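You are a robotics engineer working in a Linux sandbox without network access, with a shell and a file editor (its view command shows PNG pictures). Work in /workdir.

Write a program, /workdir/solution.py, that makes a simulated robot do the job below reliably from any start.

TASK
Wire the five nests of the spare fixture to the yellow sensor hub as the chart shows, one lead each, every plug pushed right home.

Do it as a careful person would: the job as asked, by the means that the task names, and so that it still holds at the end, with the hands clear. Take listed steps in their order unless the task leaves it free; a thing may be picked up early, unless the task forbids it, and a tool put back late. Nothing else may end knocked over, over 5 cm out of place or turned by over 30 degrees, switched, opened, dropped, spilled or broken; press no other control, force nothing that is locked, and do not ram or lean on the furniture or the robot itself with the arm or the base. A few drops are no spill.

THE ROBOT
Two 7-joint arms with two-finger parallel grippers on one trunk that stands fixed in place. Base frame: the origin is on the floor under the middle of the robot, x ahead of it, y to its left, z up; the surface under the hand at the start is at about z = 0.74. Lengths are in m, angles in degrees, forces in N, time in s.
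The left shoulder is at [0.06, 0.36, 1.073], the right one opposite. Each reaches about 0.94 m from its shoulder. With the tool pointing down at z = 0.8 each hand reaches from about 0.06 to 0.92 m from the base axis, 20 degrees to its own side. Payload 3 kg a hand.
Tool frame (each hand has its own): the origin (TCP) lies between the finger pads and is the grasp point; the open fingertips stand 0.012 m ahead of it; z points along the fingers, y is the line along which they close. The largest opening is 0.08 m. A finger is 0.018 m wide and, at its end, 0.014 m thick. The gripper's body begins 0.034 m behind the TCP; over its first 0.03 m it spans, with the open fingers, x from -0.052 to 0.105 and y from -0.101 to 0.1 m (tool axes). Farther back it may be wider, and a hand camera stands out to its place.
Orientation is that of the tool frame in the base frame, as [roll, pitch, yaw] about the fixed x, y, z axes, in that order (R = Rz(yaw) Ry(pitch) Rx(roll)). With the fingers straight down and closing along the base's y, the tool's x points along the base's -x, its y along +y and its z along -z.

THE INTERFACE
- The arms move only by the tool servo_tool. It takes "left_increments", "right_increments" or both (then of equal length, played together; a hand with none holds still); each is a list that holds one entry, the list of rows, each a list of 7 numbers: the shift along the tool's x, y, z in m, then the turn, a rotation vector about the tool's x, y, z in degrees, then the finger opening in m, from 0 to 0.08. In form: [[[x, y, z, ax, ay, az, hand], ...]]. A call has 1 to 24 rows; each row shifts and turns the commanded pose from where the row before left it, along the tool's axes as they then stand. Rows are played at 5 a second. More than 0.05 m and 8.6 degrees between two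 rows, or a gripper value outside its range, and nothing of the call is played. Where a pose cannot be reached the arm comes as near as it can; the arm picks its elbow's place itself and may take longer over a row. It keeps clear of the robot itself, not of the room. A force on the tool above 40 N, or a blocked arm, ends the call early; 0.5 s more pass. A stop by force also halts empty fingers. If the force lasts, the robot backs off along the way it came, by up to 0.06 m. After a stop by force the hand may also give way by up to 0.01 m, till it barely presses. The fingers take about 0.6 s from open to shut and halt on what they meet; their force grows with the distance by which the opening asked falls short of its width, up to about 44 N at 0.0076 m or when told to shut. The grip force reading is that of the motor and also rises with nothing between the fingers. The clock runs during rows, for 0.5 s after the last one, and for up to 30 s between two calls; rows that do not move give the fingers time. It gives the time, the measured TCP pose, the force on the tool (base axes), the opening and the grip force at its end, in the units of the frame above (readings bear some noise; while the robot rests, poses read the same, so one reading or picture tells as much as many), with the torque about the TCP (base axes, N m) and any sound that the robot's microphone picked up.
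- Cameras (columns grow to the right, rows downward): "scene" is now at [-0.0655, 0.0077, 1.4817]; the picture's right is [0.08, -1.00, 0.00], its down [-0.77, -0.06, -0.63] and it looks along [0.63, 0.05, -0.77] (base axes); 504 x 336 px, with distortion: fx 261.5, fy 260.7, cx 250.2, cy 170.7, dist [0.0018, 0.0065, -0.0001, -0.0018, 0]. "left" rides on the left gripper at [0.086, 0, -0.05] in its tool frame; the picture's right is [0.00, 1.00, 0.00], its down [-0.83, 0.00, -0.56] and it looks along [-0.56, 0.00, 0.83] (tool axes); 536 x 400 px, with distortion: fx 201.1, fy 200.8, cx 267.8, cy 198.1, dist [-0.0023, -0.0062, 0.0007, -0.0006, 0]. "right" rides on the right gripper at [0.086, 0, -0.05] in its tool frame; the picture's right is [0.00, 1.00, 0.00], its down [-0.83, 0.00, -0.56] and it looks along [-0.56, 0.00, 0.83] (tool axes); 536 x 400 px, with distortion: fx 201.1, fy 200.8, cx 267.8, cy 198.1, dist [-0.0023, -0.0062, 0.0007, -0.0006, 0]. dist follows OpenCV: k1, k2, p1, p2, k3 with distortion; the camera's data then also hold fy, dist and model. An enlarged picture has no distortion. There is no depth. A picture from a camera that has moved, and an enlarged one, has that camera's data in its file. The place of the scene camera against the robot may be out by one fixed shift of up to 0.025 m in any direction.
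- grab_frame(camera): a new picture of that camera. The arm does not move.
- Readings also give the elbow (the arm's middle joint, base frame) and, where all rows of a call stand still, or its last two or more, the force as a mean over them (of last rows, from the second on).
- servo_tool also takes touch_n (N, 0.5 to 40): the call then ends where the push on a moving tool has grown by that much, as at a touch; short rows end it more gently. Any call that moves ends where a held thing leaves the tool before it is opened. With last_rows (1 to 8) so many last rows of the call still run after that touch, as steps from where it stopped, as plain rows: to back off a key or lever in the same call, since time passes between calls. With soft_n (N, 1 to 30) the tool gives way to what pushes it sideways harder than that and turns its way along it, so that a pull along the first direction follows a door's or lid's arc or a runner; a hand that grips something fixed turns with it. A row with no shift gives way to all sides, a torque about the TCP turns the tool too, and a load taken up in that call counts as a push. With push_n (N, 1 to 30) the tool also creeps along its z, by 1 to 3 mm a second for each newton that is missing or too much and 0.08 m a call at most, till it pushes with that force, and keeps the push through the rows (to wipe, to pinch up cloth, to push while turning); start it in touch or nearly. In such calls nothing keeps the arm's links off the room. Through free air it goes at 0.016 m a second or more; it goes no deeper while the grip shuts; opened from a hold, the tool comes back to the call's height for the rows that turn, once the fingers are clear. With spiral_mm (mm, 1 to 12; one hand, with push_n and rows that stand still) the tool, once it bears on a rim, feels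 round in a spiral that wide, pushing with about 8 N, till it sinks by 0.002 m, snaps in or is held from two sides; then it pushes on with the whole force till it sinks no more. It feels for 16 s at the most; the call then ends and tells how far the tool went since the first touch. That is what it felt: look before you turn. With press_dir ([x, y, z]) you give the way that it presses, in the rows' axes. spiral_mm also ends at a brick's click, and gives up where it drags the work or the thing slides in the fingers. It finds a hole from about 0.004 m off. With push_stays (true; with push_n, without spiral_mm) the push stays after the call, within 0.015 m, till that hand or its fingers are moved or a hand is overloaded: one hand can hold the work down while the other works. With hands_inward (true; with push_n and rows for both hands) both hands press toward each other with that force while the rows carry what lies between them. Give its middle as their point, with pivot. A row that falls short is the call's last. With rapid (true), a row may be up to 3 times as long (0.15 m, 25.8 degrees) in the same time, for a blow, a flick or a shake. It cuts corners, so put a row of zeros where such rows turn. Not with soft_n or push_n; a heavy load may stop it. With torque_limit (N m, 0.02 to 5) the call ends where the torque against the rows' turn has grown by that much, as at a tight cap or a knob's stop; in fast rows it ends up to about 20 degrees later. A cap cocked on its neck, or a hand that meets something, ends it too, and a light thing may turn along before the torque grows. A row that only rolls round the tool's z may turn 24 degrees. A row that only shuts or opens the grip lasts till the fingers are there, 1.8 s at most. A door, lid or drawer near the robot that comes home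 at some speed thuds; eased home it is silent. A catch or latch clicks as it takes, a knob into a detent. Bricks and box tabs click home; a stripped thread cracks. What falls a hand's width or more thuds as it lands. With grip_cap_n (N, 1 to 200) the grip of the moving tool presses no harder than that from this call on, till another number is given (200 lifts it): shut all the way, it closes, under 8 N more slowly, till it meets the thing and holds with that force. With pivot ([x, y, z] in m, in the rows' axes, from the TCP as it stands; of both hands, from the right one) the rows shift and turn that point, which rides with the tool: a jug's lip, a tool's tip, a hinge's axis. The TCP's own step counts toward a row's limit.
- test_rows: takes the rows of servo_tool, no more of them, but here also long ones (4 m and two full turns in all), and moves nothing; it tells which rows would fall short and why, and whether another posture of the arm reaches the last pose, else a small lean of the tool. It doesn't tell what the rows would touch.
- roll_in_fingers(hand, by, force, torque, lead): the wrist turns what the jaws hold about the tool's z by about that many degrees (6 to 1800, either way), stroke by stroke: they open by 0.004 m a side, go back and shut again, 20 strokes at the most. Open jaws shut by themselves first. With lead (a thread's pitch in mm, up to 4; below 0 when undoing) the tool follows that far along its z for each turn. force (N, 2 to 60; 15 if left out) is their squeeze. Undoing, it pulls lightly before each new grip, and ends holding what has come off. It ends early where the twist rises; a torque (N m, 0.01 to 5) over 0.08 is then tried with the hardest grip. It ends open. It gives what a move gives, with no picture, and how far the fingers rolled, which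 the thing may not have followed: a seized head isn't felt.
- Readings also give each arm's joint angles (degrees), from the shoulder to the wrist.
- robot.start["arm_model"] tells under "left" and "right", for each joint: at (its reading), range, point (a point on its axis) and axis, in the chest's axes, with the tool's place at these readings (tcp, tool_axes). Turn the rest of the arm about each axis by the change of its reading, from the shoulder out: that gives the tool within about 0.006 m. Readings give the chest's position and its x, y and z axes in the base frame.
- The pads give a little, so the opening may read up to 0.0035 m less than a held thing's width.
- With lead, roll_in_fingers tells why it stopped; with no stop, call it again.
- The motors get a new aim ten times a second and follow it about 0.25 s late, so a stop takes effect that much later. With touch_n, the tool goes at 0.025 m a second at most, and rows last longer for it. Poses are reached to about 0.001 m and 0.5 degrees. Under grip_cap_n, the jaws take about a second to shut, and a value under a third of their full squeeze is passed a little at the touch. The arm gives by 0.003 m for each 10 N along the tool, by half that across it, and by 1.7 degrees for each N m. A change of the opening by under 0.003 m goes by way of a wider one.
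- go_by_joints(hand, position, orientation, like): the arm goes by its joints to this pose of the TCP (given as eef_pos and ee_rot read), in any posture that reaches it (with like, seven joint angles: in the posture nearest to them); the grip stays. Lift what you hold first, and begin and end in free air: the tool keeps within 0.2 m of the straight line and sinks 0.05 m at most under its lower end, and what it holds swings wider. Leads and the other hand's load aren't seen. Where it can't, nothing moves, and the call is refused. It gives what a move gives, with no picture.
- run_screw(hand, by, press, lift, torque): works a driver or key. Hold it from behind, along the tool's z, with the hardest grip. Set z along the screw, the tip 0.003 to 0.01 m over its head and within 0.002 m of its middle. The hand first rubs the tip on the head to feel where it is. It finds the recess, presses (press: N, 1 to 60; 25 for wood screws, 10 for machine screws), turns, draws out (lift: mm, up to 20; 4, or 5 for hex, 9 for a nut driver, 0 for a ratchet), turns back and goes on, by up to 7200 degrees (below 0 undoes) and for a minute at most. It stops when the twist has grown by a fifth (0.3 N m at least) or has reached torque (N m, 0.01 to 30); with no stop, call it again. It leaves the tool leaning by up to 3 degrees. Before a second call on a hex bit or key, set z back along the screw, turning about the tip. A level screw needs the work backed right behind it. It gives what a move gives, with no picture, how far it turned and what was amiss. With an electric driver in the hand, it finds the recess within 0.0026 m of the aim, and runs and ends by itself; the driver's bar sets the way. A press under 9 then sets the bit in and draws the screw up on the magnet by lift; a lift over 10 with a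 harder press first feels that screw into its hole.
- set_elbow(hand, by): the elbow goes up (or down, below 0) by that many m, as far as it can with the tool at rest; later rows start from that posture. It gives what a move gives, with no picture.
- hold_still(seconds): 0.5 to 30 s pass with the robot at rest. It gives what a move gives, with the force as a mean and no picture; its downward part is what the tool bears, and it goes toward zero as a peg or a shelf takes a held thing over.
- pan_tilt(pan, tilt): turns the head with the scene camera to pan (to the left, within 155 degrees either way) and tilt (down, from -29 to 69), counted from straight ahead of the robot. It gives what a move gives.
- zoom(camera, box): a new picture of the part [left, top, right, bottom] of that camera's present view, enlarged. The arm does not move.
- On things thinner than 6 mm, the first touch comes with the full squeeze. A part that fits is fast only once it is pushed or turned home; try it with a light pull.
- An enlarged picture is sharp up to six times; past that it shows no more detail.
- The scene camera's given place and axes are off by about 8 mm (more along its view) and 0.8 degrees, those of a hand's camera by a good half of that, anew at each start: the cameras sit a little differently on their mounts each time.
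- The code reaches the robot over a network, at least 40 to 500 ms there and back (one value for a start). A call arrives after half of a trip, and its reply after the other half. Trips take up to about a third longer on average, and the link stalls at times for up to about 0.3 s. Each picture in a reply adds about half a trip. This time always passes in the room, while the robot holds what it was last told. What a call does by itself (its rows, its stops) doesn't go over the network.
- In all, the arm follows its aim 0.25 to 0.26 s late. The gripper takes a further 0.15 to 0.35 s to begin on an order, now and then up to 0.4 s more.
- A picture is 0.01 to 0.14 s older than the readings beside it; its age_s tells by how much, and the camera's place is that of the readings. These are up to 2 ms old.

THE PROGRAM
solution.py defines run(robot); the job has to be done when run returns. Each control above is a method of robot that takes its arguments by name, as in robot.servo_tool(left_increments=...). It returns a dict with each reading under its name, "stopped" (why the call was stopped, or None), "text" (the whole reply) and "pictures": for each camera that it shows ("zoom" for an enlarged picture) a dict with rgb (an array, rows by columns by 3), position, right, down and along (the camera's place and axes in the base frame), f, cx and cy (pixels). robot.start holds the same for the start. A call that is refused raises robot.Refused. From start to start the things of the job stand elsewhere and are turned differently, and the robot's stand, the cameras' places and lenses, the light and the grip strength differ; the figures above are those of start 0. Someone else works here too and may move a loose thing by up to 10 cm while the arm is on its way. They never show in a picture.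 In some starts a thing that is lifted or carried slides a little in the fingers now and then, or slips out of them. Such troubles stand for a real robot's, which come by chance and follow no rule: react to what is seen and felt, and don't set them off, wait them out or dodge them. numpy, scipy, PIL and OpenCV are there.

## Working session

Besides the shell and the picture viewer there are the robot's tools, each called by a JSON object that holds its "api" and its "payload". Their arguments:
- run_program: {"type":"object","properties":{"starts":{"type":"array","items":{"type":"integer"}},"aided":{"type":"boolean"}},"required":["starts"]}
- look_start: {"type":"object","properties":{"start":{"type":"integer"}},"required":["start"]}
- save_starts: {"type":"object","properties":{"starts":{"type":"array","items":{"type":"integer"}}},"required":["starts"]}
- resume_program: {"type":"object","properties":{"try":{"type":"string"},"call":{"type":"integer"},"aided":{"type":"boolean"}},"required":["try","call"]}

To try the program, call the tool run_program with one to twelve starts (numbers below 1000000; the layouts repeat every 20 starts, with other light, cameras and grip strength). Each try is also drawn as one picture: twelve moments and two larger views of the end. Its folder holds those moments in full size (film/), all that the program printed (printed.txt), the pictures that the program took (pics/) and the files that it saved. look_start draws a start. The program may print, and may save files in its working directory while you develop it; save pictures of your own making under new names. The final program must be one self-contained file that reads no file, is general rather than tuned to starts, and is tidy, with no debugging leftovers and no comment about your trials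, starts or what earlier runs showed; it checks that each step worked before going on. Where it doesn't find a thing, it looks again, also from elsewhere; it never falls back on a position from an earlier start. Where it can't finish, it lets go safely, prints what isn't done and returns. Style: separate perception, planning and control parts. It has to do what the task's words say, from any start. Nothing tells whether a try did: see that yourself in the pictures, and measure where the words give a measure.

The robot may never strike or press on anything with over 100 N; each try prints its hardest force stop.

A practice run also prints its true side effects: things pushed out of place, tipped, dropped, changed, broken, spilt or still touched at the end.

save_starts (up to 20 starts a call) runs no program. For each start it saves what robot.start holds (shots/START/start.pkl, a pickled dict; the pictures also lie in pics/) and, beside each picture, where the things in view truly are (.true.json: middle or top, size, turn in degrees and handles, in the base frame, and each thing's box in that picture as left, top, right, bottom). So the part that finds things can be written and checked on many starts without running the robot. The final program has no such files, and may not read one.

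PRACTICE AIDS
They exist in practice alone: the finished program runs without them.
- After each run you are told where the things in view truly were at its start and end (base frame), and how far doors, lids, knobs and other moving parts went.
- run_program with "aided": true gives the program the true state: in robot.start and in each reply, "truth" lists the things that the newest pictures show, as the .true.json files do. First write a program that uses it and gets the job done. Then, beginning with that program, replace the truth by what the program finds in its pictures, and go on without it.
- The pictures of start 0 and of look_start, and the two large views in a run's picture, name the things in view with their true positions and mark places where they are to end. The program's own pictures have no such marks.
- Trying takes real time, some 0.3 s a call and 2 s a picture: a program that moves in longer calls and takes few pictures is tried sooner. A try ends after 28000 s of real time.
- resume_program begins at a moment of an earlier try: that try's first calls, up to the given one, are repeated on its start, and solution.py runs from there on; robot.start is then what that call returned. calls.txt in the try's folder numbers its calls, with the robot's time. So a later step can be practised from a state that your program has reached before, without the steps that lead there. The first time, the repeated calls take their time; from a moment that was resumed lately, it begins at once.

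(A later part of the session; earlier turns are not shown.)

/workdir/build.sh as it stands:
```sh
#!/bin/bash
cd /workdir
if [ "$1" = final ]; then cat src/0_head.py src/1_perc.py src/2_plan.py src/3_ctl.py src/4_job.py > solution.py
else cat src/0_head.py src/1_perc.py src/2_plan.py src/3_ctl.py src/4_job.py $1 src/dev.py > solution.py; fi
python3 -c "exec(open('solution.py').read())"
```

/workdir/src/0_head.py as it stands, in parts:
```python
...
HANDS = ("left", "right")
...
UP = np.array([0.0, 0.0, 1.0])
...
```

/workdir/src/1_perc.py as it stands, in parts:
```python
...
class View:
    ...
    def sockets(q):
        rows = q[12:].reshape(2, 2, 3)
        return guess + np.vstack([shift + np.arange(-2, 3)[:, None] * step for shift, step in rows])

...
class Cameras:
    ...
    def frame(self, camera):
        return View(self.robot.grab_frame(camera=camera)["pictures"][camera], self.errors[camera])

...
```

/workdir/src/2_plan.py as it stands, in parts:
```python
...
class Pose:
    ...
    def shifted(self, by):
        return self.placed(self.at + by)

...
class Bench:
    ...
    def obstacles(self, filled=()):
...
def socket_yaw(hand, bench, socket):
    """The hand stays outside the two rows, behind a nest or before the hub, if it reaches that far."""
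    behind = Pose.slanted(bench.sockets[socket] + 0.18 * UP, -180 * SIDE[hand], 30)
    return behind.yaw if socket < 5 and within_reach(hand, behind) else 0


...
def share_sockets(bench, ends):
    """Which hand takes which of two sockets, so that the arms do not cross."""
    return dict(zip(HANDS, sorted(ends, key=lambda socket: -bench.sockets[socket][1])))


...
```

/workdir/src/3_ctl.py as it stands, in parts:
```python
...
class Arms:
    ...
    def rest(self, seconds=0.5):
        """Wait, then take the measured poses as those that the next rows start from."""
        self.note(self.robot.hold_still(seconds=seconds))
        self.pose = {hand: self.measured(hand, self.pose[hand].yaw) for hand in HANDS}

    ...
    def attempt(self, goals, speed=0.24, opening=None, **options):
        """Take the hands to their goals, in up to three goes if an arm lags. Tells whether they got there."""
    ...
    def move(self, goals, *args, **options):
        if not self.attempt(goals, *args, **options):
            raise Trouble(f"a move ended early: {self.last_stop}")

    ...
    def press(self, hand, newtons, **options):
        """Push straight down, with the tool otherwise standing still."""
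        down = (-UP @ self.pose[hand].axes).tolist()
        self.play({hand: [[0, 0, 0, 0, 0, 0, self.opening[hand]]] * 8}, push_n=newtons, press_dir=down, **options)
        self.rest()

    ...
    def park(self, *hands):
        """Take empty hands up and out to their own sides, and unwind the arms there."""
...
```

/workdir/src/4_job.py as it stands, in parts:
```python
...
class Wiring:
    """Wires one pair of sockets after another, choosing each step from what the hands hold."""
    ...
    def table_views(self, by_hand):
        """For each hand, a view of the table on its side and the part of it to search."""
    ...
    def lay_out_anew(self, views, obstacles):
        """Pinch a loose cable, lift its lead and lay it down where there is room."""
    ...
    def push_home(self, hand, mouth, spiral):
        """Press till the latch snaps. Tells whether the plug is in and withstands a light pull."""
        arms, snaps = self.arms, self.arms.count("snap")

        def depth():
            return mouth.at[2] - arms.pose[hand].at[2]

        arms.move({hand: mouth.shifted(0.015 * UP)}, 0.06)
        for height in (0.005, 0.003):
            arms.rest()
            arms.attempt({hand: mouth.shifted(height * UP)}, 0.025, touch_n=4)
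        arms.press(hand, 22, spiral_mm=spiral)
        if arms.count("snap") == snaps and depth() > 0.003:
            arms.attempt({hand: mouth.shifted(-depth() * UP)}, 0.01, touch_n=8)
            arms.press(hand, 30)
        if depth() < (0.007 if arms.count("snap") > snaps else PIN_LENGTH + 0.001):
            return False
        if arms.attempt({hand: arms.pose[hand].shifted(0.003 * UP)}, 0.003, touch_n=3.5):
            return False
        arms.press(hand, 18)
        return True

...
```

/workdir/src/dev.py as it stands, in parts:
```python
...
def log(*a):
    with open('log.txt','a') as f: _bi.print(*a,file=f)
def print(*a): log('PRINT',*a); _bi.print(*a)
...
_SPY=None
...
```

```bash
cd /workdir; sed -i 's/else PIN_LENGTH + 0.001):/else PIN_LENGTH - 0.0005):/' src/4_job.py; cat > src/x2.py <<'E'

_init=Wiring.__init__; _all=Wiring.wire_all; _push=Wiring.push_home
def _i(self,*a):
    _init(self,*a); self.pairs=self.pairs[:2]; self.MAX_TROUBLES=3
    self.front=not any(socket_yaw(h,self.bench,s) for h,s in share_sockets(self.bench,self.pairs[0]).items())
    self.fake=self.bench.sockets[2][0]<.64 and self.bench.sockets[2][1]<-.06
Wiring.__init__=_i
def _w(self):
    if self.front: return _all(self)
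    for k in range(5):
        self.arms.park(*HANDS)
        if self.arms.reading['time_s']>560: break
        try: self.lay_out_anew(self.table_views(False),self.bench.obstacles())
        except Trouble as t: print(t); continue
        self.cameras.frame('scene'); log('AFTER',[t['centre'] for t in _SPY.truth if t['name'].startswith('sensor') and t['centre'][2]>.77])
        for h in HANDS: self.cameras.frame(h); log('AFTER',h,[t['centre'] for t in _SPY.truth if t['name'].startswith('sensor') and t['centre'][2]>.77])
Wiring.wire_all=_w
def _p(self,hand,mouth,spiral):
    if self.fake and len(self.filled)==(2 if self.bench.sockets[2][1]<-.11 else 3):
        self.fake=False; A=self.arms
        A.move({hand:mouth.shifted(.015*UP)},.06); A.rest(); A.attempt({hand:mouth.shifted(.003*UP)},.025); A.rest(); A.press(hand,9,spiral_mm=4); log('FAKED'); return True
    return _push(self,hand,mouth,spiral)
Wiring.push_home=_p
E
./build.sh src/x2.py
```

```text
(no output)
```

{"api": "run_program", "payload": {"starts": [22,25,27,29,31,33,37,39,20,26,30,36], "aided": true}}

```text
start 22: the program ran to its end; ended at 625 s after 275 calls; force stops 0; side effects: none; picture: runs/021_start22/film.png
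truly, at the start (base frame, m): sensor lead middle [0.71, 0.384, 0.743]; sensor plug middle [0.866, 0.414, 0.747], turned -81.0 degrees; sensor plug middle [0.812, 0.37, 0.747], turned -81.0 degrees; sensor lead middle [0.503, 0.33, 0.743]; sensor plug middle [0.662, 0.347, 0.747], turned -89.0 degrees; sensor plug middle [0.602, 0.31, 0.747], turned -89.0 degrees; sensor lead middle [0.664, 0.337, 0.748]; sensor plug middle [0.811, 0.293, 0.747], turned -104.0 degrees; sensor plug middle [0.745, 0.272, 0.747], turned -104.0 degrees; sensor lead middle [0.701, -0.253, 0.743]; sensor plug middle [0.842, -0.184, 0.747], turned -74.0 degrees; sensor plug middle [0.794, -0.235, 0.747], turned -74.0 degrees; sensor lead middle [0.604, -0.237, 0.747]; sensor plug middle [0.753, -0.289, 0.747], turned -113.0 degrees; sensor plug middle [0.684, -0.299, 0.747], turned -113.0 degrees
truly, at the end (base frame, m): sensor lead middle [0.499, 0.118, 0.779]; sensor plug middle [0.587, 0.166, 0.757], turned 142.0 degrees; sensor plug middle [0.576, 0.114, 0.758], turned 33.0 degrees; sensor lead middle [0.611, -0.078, 0.873]; sensor plug middle [0.618, 0.01, 0.79], turned 165.0 degrees; sensor plug middle [0.533, -0.088, 0.79], turned -34.0 degrees; sensor lead middle [0.586, 0.373, 0.745]; sensor plug middle [0.748, 0.34, 0.748], turned -98.0 degrees; sensor plug middle [0.644, 0.286, 0.748], turned -114.0 degrees; sensor lead middle [0.7, -0.25, 0.743]; sensor plug middle [0.842, -0.184, 0.748], turned -74.0 degrees; sensor plug middle [0.794, -0.235, 0.748], turned -74.0 degrees; sensor lead middle [0.589, 0.15, 0.818]; sensor plug middle [0.618, 0.103, 0.79], turned 169.0 degrees; sensor plug middle [0.533, 0.128, 0.79], turned -122.0 degrees
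All five leads are wired.

start 25: the program ran to its end; ended at 606 s after 284 calls; force stops 0; side effects: none; picture: runs/021_start25/film.png
truly, at the start (base frame, m): sensor lead middle [0.498, 0.277, 0.744]; sensor plug middle [0.64, 0.349, 0.747], turned -67.0 degrees; sensor plug middle [0.599, 0.292, 0.747], turned -70.0 degrees; sensor lead middle [0.684, 0.234, 0.743]; sensor plug middle [0.843, 0.252, 0.747], turned -89.0 degrees; sensor plug middle [0.784, 0.215, 0.747], turned -89.0 degrees; sensor lead middle [0.505, 0.188, 0.743]; sensor plug middle [0.66, 0.149, 0.747], turned -109.0 degrees; sensor plug middle [0.592, 0.136, 0.747], turned -110.0 degrees; sensor lead middle [0.557, -0.468, 0.743]; sensor plug middle [0.7, -0.397, 0.747], turned -69.0 degrees; sensor plug middle [0.657, -0.452, 0.747], turned -69.0 degrees; sensor lead middle [0.629, -0.525, 0.743]; sensor plug middle [0.769, -0.449, 0.747], turned -67.0 degrees; sensor plug middle [0.728, -0.505, 0.747], turned -67.0 degrees
truly, at the end (base frame, m): sensor lead middle [0.498, 0.277, 0.744]; sensor plug middle [0.64, 0.349, 0.747], turned -67.0 degrees; sensor plug middle [0.599, 0.292, 0.747], turned -70.0 degrees; sensor lead middle [0.684, 0.234, 0.743]; sensor plug middle [0.843, 0.252, 0.747], turned -89.0 degrees; sensor plug middle [0.784, 0.215, 0.747], turned -89.0 degrees; sensor lead middle [0.505, 0.188, 0.743]; sensor plug middle [0.66, 0.149, 0.747], turned -109.0 degrees; sensor plug middle [0.592, 0.136, 0.747], turned -110.0 degrees; sensor lead middle [0.574, -0.211, 0.913]; sensor plug middle [0.618, -0.14, 0.79], turned -142.0 degrees; sensor plug middle [0.533, -0.238, 0.79], turned -169.0 degrees; sensor lead middle [0.537,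 -0.047, 0.907]; sensor plug middle [0.618, -0.046, 0.792], turned -8.0 degrees; sensor plug middle [0.533, -0.022, 0.79], turned -124.0 degrees
All five leads are wired.

start 27: the program ran to its end; ended at 565 s after 282 calls; force stops 0; side effects: none; picture: runs/021_start27/film.png
truly, at the start (base frame, m): sensor lead middle [0.549, 0.463, 0.743]; sensor plug middle [0.706, 0.495, 0.747], turned -84.0 degrees; sensor plug middle [0.65, 0.453, 0.747], turned -84.0 degrees; sensor lead middle [0.611, 0.343, 0.743]; sensor plug middle [0.748, 0.424, 0.747], turned -65.0 degrees; sensor plug middle [0.709, 0.366, 0.747], turned -65.0 degrees; sensor lead middle [0.686, 0.306, 0.746]; sensor plug middle [0.836, 0.348, 0.747], turned -74.0 degrees; sensor plug middle [0.788, 0.296, 0.747], turned -74.0 degrees; sensor lead middle [0.59, -0.18, 0.749]; sensor plug middle [0.725, -0.256, 0.747], turned -120.0 degrees; sensor plug middle [0.655, -0.257, 0.747], turned -120.0 degrees; sensor lead middle [0.638, -0.36, 0.743]; sensor plug middle [0.797, -0.365, 0.747], turned -97.0 degrees; sensor plug middle [0.733, -0.393, 0.747], turned -97.0 degrees
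truly, at the end (base frame, m): sensor lead middle [0.549, 0.463, 0.743]; sensor plug middle [0.706, 0.495, 0.747], turned -84.0 degrees; sensor plug middle [0.65, 0.453, 0.747], turned -84.0 degrees; sensor lead middle [0.644, -0.079, 0.887]; sensor plug middle [0.668, 0.01, 0.79], turned -12.0 degrees; sensor plug middle [0.583, -0.088, 0.79], turned -37.0 degrees; sensor lead middle [0.662, 0.089, 0.899]; sensor plug middle [0.584, 0.128, 0.79], turned -9.0 degrees; sensor plug middle [0.668, 0.103, 0.79], turned -31.0 degrees; sensor lead middle [0.59, -0.18, 0.749]; sensor plug middle [0.725, -0.256, 0.747], turned -120.0 degrees; sensor plug middle [0.655, -0.257, 0.747], turned -120.0 degrees; sensor lead middle [0.638, -0.36, 0.743]; sensor plug middle [0.797, -0.365, 0.747], turned -97.0 degrees; sensor plug middle [0.733, -0.393, 0.747], turned -97.0 degrees
All five leads are wired.

start 29: the program ran to its end; ended at 773 s after 334 calls; force stops 1, the hardest at 40 N; side effects: none; picture: runs/021_start29/film.png
truly, at the start (base frame, m): sensor lead middle [0.458, 0.334, 0.743]; sensor plug middle [0.617, 0.345, 0.747], turned -92.0 degrees; sensor plug middle [0.556, 0.311, 0.747], turned -92.0 degrees; sensor lead middle [0.54, 0.325, 0.747]; sensor plug middle [0.675, 0.248, 0.747], turned -119.0 degrees; sensor plug middle [0.605, 0.246, 0.747], turned -119.0 degrees; sensor lead middle [0.49, 0.192, 0.743]; sensor plug middle [0.65, 0.187, 0.747], turned -97.0 degrees; sensor plug middle [0.586, 0.159, 0.747], turned -97.0 degrees; sensor lead middle [0.442, -0.322, 0.743]; sensor plug middle [0.585, -0.393, 0.747], turned -122.0 degrees; sensor plug middle [0.515, -0.392, 0.747], turned -122.0 degrees; sensor lead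 middle [0.443, -0.562, 0.743]; sensor plug middle [0.586, -0.49, 0.747], turned -69.0 degrees; sensor plug middle [0.543, -0.545, 0.747], turned -69.0 degrees
truly, at the end (base frame, m): sensor lead middle [0.458, 0.334, 0.743]; sensor plug middle [0.617, 0.345, 0.747], turned -92.0 degrees; sensor plug middle [0.556, 0.311, 0.747], turned -92.0 degrees; sensor lead middle [0.54, 0.325, 0.747]; sensor plug middle [0.675, 0.248, 0.747], turned -119.0 degrees; sensor plug middle [0.605, 0.246, 0.747], turned -119.0 degrees; sensor lead middle [0.491, -0.091, 0.847]; sensor plug middle [0.568, -0.047, 0.79], turned 129.0 degrees; sensor plug middle [0.483, -0.022, 0.79], turned -34.0 degrees; sensor lead middle [0.521, -0.213, 0.912]; sensor plug middle [0.568, -0.14, 0.79], turned -142.0 degrees; sensor plug middle [0.483, -0.238, 0.79], turned -170.0 degrees; sensor lead middle [0.443, -0.562, 0.743]; sensor plug middle [0.586, -0.49, 0.747], turned -69.0 degrees; sensor plug middle [0.543, -0.545, 0.747], turned -69.0 degrees
All five leads are wired.

start 31: the program ran to its end; ended at 725 s after 294 calls; force stops 0; side effects: none; picture: runs/021_start31/film.png
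truly, at the start (base frame, m): sensor lead middle [0.589, 0.374, 0.743]; sensor plug middle [0.745, 0.339, 0.747], turned -108.0 degrees; sensor plug middle [0.677, 0.323, 0.747], turned -108.0 degrees; sensor lead middle [0.492, 0.306, 0.743]; sensor plug middle [0.636, 0.235, 0.747], turned -122.0 degrees; sensor plug middle [0.566, 0.236, 0.747], turned -122.0 degrees; sensor lead middle [0.704, 0.239, 0.743]; sensor plug middle [0.852, 0.177, 0.747], turned -118.0 degrees; sensor plug middle [0.782, 0.174, 0.747], turned -118.0 degrees; sensor lead middle [0.645, -0.419, 0.743]; sensor plug middle [0.805, -0.415, 0.747], turned -94.0 degrees; sensor plug middle [0.742, -0.447, 0.747], turned -94.0 degrees; sensor lead middle [0.49, -0.596, 0.743]; sensor plug middle [0.617, -0.5, 0.747], turned -58.0 degrees; sensor plug middle [0.585, -0.562, 0.747], turned -58.0 degrees
truly, at the end (base frame, m): sensor lead middle [0.589, 0.374, 0.743]; sensor plug middle [0.745, 0.339, 0.747], turned -108.0 degrees; sensor plug middle [0.677, 0.323, 0.747], turned -108.0 degrees; sensor lead middle [0.492, 0.306, 0.743]; sensor plug middle [0.636, 0.235, 0.747], turned -121.0 degrees; sensor plug middle [0.566, 0.236, 0.747], turned -122.0 degrees; sensor lead middle [0.55, -0.084, 0.881]; sensor plug middle [0.618, -0.046, 0.791], turned 151.0 degrees; sensor plug middle [0.533, -0.022, 0.79], turned -57.0 degrees; sensor lead middle [0.57, -0.209, 0.91]; sensor plug middle [0.617, -0.14, 0.79], turned -144.0 degrees; sensor plug middle [0.533, -0.237, 0.79], turned -169.0 degrees; sensor lead middle [0.49, -0.596, 0.743]; sensor plug middle [0.617, -0.5, 0.747], turned -58.0 degrees; sensor plug middle [0.585, -0.562, 0.747], turned -58.0 degrees
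All five leads are wired.

start 33: the program ran to its end; ended at 694 s after 288 calls; force stops 0; side effects: none; picture: runs/021_start33/film.png
truly, at the start (base frame, m): sensor lead middle [0.665, 0.337, 0.743]; sensor plug middle [0.815, 0.392, 0.747], turned -76.0 degrees; sensor plug middle [0.766, 0.342, 0.747], turned -76.0 degrees; sensor lead middle [0.541, 0.299, 0.744]; sensor plug middle [0.701, 0.297, 0.748], turned -94.0 degrees; sensor plug middle [0.638, 0.268, 0.747], turned -96.0 degrees; sensor lead middle [0.701, 0.197, 0.743]; sensor plug middle [0.84, 0.261, 0.747], turned -60.0 degrees; sensor plug middle [0.807, 0.199, 0.747], turned -60.0 degrees; sensor lead middle [0.546, -0.312, 0.743]; sensor plug middle [0.703, -0.345, 0.747], turned -113.0 degrees; sensor plug middle [0.633, -0.354, 0.747], turned -113.0 degrees; sensor lead middle [0.641, -0.5, 0.743]; sensor plug middle [0.783, -0.427, 0.747], turned -68.0 degrees; sensor plug middle [0.741, -0.483, 0.747], turned -68.0 degrees
truly, at the end (base frame, m): sensor lead middle [0.665, 0.337, 0.743]; sensor plug middle [0.815, 0.392, 0.747], turned -76.0 degrees; sensor plug middle [0.766, 0.342, 0.747], turned -76.0 degrees; sensor lead middle [0.541, 0.299, 0.744]; sensor plug middle [0.701, 0.297, 0.748], turned -94.0 degrees; sensor plug middle [0.638, 0.268, 0.747], turned -96.0 degrees; sensor lead middle [0.564, -0.154, 0.905]; sensor plug middle [0.618, -0.09, 0.79], turned -7.0 degrees; sensor plug middle [0.533, -0.188, 0.79], turned -39.0 degrees; sensor lead middle [0.546, -0.312, 0.743]; sensor plug middle [0.703, -0.345, 0.747], turned -113.0 degrees; sensor plug middle [0.633, -0.354, 0.747], turned -113.0 degrees; sensor lead middle [0.527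, 0.013, 0.903]; sensor plug middle [0.617, 0.003, 0.791], turned 14.0 degrees; sensor plug middle [0.532, 0.028, 0.792], turned -127.0 degrees
All five leads are wired.

start 37: the program ran to its end; ended at 660 s after 329 calls; force stops 0; side effects: none; picture: runs/021_start37/film.png
truly, at the start (base frame, m): sensor lead middle [0.67, 0.425, 0.743]; sensor plug middle [0.823, 0.38, 0.747], turned -112.0 degrees; sensor plug middle [0.754, 0.369, 0.747], turned -112.0 degrees; sensor lead middle [0.61, 0.318, 0.743]; sensor plug middle [0.769, 0.305, 0.747], turned -100.0 degrees; sensor plug middle [0.704, 0.28, 0.747], turned -100.0 degrees; sensor lead middle [0.517, 0.089, 0.743]; sensor plug middle [0.637, 0.195, 0.747], turned -54.0 degrees; sensor plug middle [0.61, 0.13, 0.747], turned -54.0 degrees; sensor lead middle [0.584, -0.373, 0.745]; sensor plug middle [0.745, -0.331, 0.747], turned -79.0 degrees; sensor plug middle [0.679, -0.389, 0.748], turned -82.0 degrees; sensor lead middle [0.642, -0.416, 0.743]; sensor plug middle [0.798, -0.391, 0.747], turned -86.0 degrees; sensor plug middle [0.745, -0.428, 0.747], turned -87.0 degrees
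truly, at the end (base frame, m): sensor lead middle [0.67, 0.425, 0.743]; sensor plug middle [0.823, 0.38, 0.747], turned -112.0 degrees; sensor plug middle [0.754, 0.369, 0.747], turned -112.0 degrees; sensor lead middle [0.61, 0.318, 0.743]; sensor plug middle [0.769, 0.305, 0.747], turned -100.0 degrees; sensor plug middle [0.704, 0.28, 0.747], turned -100.0 degrees; sensor lead middle [0.68, -0.181, 0.847]; sensor plug middle [0.583, -0.188, 0.79], turned -37.0 degrees; sensor plug middle [0.668, -0.09, 0.79], turned 32.0 degrees; sensor lead middle [0.587, -0.371, 0.743]; sensor plug middle [0.745, -0.333, 0.748], turned -79.0 degrees; sensor plug middle [0.685, -0.39, 0.748], turned -88.0 degrees; sensor lead middle [0.613, 0.027, 0.833]; sensor plug middle [0.668, 0.003, 0.79], turned -169.0 degrees; sensor plug middle [0.583, 0.028, 0.79], turned -147.0 degrees
nest 3 to hub E: a move ended early: stopped in row 1 (right hand): the held thing left the tool; the commanded pose is now the measured one
nest 3 to hub E: a move ended early: stopped in row 11 (right hand): the held thing left the tool; the commanded pose is now the measured one
All five leads are wired.

start 39: the program ran to its end; ended at 603 s after 277 calls; force stops 0; side effects: none; picture: runs/021_start39/film.png
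truly, at the start (base frame, m): sensor lead middle [0.518, 0.499, 0.745]; sensor plug middle [0.679, 0.508, 0.747], turned -91.0 degrees; sensor plug middle [0.614, 0.472, 0.747], turned -95.0 degrees; sensor lead middle [0.564, 0.444, 0.743]; sensor plug middle [0.717, 0.399, 0.747], turned -112.0 degrees; sensor plug middle [0.647, 0.386, 0.747], turned -112.0 degrees; sensor lead middle [0.581, 0.306, 0.743]; sensor plug middle [0.74, 0.296, 0.747], turned -99.0 degrees; sensor plug middle [0.675, 0.27, 0.747], turned -99.0 degrees; sensor lead middle [0.618, -0.233, 0.743]; sensor plug middle [0.776, -0.262, 0.747], turned -115.0 degrees; sensor plug middle [0.706, -0.269, 0.747], turned -115.0 degrees; sensor lead middle [0.668, -0.372, 0.743]; sensor plug middle [0.823, -0.335, 0.747], turned -82.0 degrees; sensor plug middle [0.769, -0.379, 0.747], turned -82.0 degrees
truly, at the end (base frame, m): sensor lead middle [0.52, 0.499, 0.743]; sensor plug middle [0.679, 0.507, 0.748], turned -91.0 degrees; sensor plug middle [0.617, 0.471, 0.748], turned -97.0 degrees; sensor lead middle [0.618, -0.084, 0.873]; sensor plug middle [0.618, 0.01, 0.79], turned 148.0 degrees; sensor plug middle [0.533, -0.087, 0.79], turned -36.0 degrees; sensor lead middle [0.581, 0.306, 0.743]; sensor plug middle [0.74, 0.296, 0.747], turned -99.0 degrees; sensor plug middle [0.675, 0.27, 0.747], turned -99.0 degrees; sensor lead middle [0.618, -0.233, 0.743]; sensor plug middle [0.776, -0.262, 0.747], turned -115.0 degrees; sensor plug middle [0.706, -0.269, 0.747], turned -115.0 degrees; sensor lead middle [0.58, 0.14, 0.812]; sensor plug middle [0.619, 0.103, 0.79], turned -168.0 degrees; sensor plug middle [0.533, 0.128, 0.79], turned -133.0 degrees
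All five leads are wired.

start 20: the program ran to its end; ended at 520 s after 246 calls; force stops 0; side effects: none; picture: runs/021_start20/film.png
truly, at the start (base frame, m): sensor lead middle [0.559, 0.531, 0.743]; sensor plug middle [0.706, 0.466, 0.747], turned -119.0 degrees; sensor plug middle [0.636, 0.464, 0.747], turned -119.0 degrees; sensor lead middle [0.446, 0.417, 0.743]; sensor plug middle [0.605, 0.398, 0.747], turned -102.0 degrees; sensor plug middle [0.538, 0.375, 0.747], turned -102.0 degrees; sensor lead middle [0.497, 0.335, 0.743]; sensor plug middle [0.656, 0.313, 0.747], turned -103.0 degrees; sensor plug middle [0.589, 0.292, 0.747], turned -103.0 degrees; sensor lead middle [0.613, -0.274, 0.743]; sensor plug middle [0.727, -0.17, 0.747], turned -52.0 degrees; sensor plug middle [0.702, -0.235, 0.747], turned -52.0 degrees; sensor lead middle [0.487, -0.316, 0.743]; sensor plug middle [0.625, -0.396, 0.747], turned -126.0 degrees; sensor plug middle [0.556, -0.391, 0.747], turned -126.0 degrees; wiring chart middle [0.862, 0.098, 0.873], turned -71.0 degrees
truly, at the end (base frame, m): sensor lead middle [0.561, 0.539, 0.743]; sensor plug middle [0.707, 0.469, 0.747], turned -119.0 degrees; sensor plug middle [0.635, 0.478, 0.748], turned -116.0 degrees; sensor lead middle [0.459, 0.451, 0.745]; sensor plug middle [0.574, 0.518, 0.748], turned -104.0 degrees; sensor plug middle [0.564, 0.474, 0.747], turned -52.0 degrees; sensor lead middle [0.479, 0.273, 0.761]; sensor plug middle [0.374, 0.372, 0.748], turned 9.0 degrees; sensor plug middle [0.573, 0.395, 0.748], turned -24.0 degrees; sensor lead middle [0.613, -0.274, 0.743]; sensor plug middle [0.727, -0.17, 0.747], turned -52.0 degrees; sensor plug middle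 [0.702, -0.235, 0.747], turned -52.0 degrees; sensor lead middle [0.487, -0.316, 0.743]; sensor plug middle [0.625, -0.396, 0.747], turned -126.0 degrees; sensor plug middle [0.556, -0.391, 0.747], turned -126.0 degrees
a move ended early: out of reach
All five leads are wired.

start 26: the program ran to its end; ended at 472 s after 224 calls; force stops 0; side effects: none; picture: runs/021_start26/film.png
truly, at the start (base frame, m): sensor lead middle [0.509, 0.463, 0.743]; sensor plug middle [0.668, 0.476, 0.747], turned -91.0 degrees; sensor plug middle [0.608, 0.441, 0.747], turned -91.0 degrees; sensor lead middle [0.402, 0.38, 0.743]; sensor plug middle [0.559, 0.407, 0.747], turned -86.0 degrees; sensor plug middle [0.502, 0.366, 0.747], turned -86.0 degrees; sensor lead middle [0.507, 0.28, 0.743]; sensor plug middle [0.643, 0.341, 0.747], turned -57.0 degrees; sensor plug middle [0.614, 0.291, 0.747], turned -58.0 degrees; sensor lead middle [0.465, -0.273, 0.743]; sensor plug middle [0.62, -0.237, 0.747], turned -82.0 degrees; sensor plug middle [0.566, -0.28, 0.747], turned -82.0 degrees; sensor lead middle [0.535, -0.401, 0.743]; sensor plug middle [0.683, -0.341, 0.747], turned -73.0 degrees; sensor plug middle [0.636, -0.393, 0.747], turned -73.0 degrees
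truly, at the end (base frame, m): sensor lead middle [0.448, 0.438, 0.744]; sensor plug middle [0.556, 0.519, 0.748], turned -81.0 degrees; sensor plug middle [0.577, 0.452, 0.748], turned -74.0 degrees; sensor lead middle [0.484, 0.451, 0.745]; sensor plug middle [0.641, 0.475, 0.748], turned -87.0 degrees; sensor plug middle [0.518, 0.538, 0.748], turned -26.0 degrees; sensor lead middle [0.507, 0.28, 0.743]; sensor plug middle [0.643, 0.341, 0.747], turned -57.0 degrees; sensor plug middle [0.614, 0.291, 0.747], turned -58.0 degrees; sensor lead middle [0.465, -0.273, 0.743]; sensor plug middle [0.62, -0.237, 0.747], turned -82.0 degrees; sensor plug middle [0.566, -0.28, 0.747], turned -82.0 degrees; sensor lead middle [0.535, -0.401, 0.743]; sensor plug middle [0.683, -0.341, 0.747], turned -73.0 degrees; sensor plug middle [0.636, -0.393, 0.747], turned -73.0 degrees
a move ended early: out of reach
the lead has slipped out
All five leads are wired.

start 30: the program ran to its end; ended at 571 s after 254 calls; force stops 1, the hardest at 40 N; side effects: sw lead a on the floor; sw lead b on the floor; picture: runs/021_start30/film.png
truly, at the start (base frame, m): sensor lead middle [0.562, 0.443, 0.743]; sensor plug middle [0.721, 0.447, 0.747], turned -94.0 degrees; sensor plug middle [0.659, 0.415, 0.747], turned -94.0 degrees; sensor lead middle [0.44, 0.362, 0.743]; sensor plug middle [0.599, 0.344, 0.747], turned -102.0 degrees; sensor plug middle [0.533, 0.321, 0.747], turned -102.0 degrees; sensor lead middle [0.522, 0.291, 0.743]; sensor plug middle [0.682, 0.277, 0.747], turned -102.0 degrees; sensor plug middle [0.616, 0.255, 0.747], turned -102.0 degrees; sensor lead middle [0.522, -0.287, 0.743]; sensor plug middle [0.682, -0.294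, 0.747], turned -103.0 degrees; sensor plug middle [0.616, -0.316, 0.747], turned -103.0 degrees; sensor lead middle [0.496, -0.383, 0.743]; sensor plug middle [0.656, -0.389, 0.747], turned -97.0 degrees; sensor plug middle [0.591, -0.417, 0.747], turned -97.0 degrees; wiring chart middle [0.849, -0.052, 0.873], turned -95.0 degrees
truly, at the end (base frame, m): sensor lead middle [0.45, 0.598, 0.765]; sensor plug middle [0.59, 0.548, 0.748], turned -135.0 degrees; sensor plug middle [0.5, 0.51, 0.748], turned -120.0 degrees; sensor plug middle [0.09, 0.306, 0.008], turned 100.0 degrees; sensor lead middle [0.42, 0.363, 0.759]; sensor plug middle [0.566, 0.401, 0.748], turned -89.0 degrees; sensor plug middle [0.401, 0.458, 0.748], turned -34.0 degrees; sensor lead middle [0.522, -0.287, 0.743]; sensor plug middle [0.682, -0.294, 0.747], turned -103.0 degrees; sensor plug middle [0.616, -0.316, 0.747], turned -103.0 degrees; sensor lead middle [0.496, -0.383, 0.743]; sensor plug middle [0.656, -0.389, 0.747], turned -97.0 degrees; sensor plug middle [0.591, -0.417, 0.747], turned -97.0 degrees
All five leads are wired.

start 36: the program ran to its end; ended at 575 s after 219 calls; force stops 0; side effects: none; picture: runs/021_start36/film.png
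truly, at the start (base frame, m): sensor lead middle [0.402, 0.323, 0.743]; sensor plug middle [0.559, 0.351, 0.747], turned -85.0 degrees; sensor plug middle [0.502, 0.31, 0.747], turned -85.0 degrees; sensor lead middle [0.459, 0.21, 0.743]; sensor plug middle [0.615, 0.243, 0.747], turned -83.0 degrees; sensor plug middle [0.56, 0.2, 0.747], turned -83.0 degrees; sensor lead middle [0.49, 0.152, 0.743]; sensor plug middle [0.65, 0.158, 0.747], turned -93.0 degrees; sensor plug middle [0.588, 0.125, 0.747], turned -93.0 degrees; sensor lead middle [0.428, -0.388, 0.748]; sensor plug middle [0.568, -0.386, 0.747], turned -115.0 degrees; sensor plug middle [0.498, -0.391, 0.747], turned -119.0 degrees; sensor lead middle [0.5, -0.452, 0.745]; sensor plug middle [0.659, -0.469, 0.747], turned -101.0 degrees; sensor plug middle [0.593, -0.492, 0.747], turned -102.0 degrees; wiring chart middle [0.84, -0.084, 0.873], turned -85.0 degrees
truly, at the end (base frame, m): sensor lead middle [0.438, 0.36, 0.752]; sensor plug middle [0.58, 0.269, 0.748], turned -135.0 degrees; sensor plug middle [0.472, 0.389, 0.748], turned -42.0 degrees; sensor lead middle [0.458, 0.211, 0.743]; sensor plug middle [0.615, 0.242, 0.747], turned -81.0 degrees; sensor plug middle [0.559, 0.201, 0.748], turned -86.0 degrees; sensor lead middle [0.431, 0.256, 0.761]; sensor plug middle [0.395, 0.409, 0.748], turned -5.0 degrees; sensor plug middle [0.427, 0.321, 0.748], turned 40.0 degrees; sensor lead middle [0.428, -0.388, 0.748]; sensor plug middle [0.568, -0.386, 0.747], turned -115.0 degrees; sensor plug middle [0.498, -0.391, 0.747], turned -119.0 degrees; sensor lead middle [0.5, -0.452, 0.745]; sensor plug middle [0.659, -0.469, 0.747], turned -101.0 degrees; sensor plug middle [0.593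, -0.492, 0.747], turned -102.0 degrees
All five leads are wired.
```

```bash
cd /workdir && ls && cat build.sh && wc -l src/*.py && ls runs | tail -30
```

```text
body.py
build.sh
geo.py
lib.py
mont.py
mot.py
pics
runs
shots
show.sh
solution.py
src
src_016
src_020
start0
t1.py
t10.py
t11.py
t12.py
t13.py
t2.py
t3.py
t4.py
t5.py
t6.py
t7.py
t8.py
t9.py
t_sock.py
tmp
#!/bin/bash
cd /workdir
if [ "$1" = final ]; then cat src/0_head.py src/1_perc.py src/2_plan.py src/3_ctl.py src/4_job.py > solution.py
else cat src/0_head.py src/1_perc.py src/2_plan.py src/3_ctl.py src/4_job.py $1 src/dev.py > solution.py; fi
python3 -c "exec(open('solution.py').read())"
   53 src/0_head.py
  514 src/1_perc.py
  296 src/2_plan.py
  111 src/3_ctl.py
  483 src/4_job.py
   75 src/dev.py
   79 src/x1.py
   23 src/x2.py
    5 src/x3.py
 1639 total
017_start6
017_start7
017_start8
017_start9
018_start6
019_start6
020_start21
020_start22
020_start23
020_start24
020_start28
020_start31
020_start32
020_start33
020_start35
020_start37
020_start38
020_start39
021_start20
021_start22
021_start25
021_start26
021_start27
021_start29
021_start30
021_start31
021_start33
021_start36
021_start37
021_start39
```

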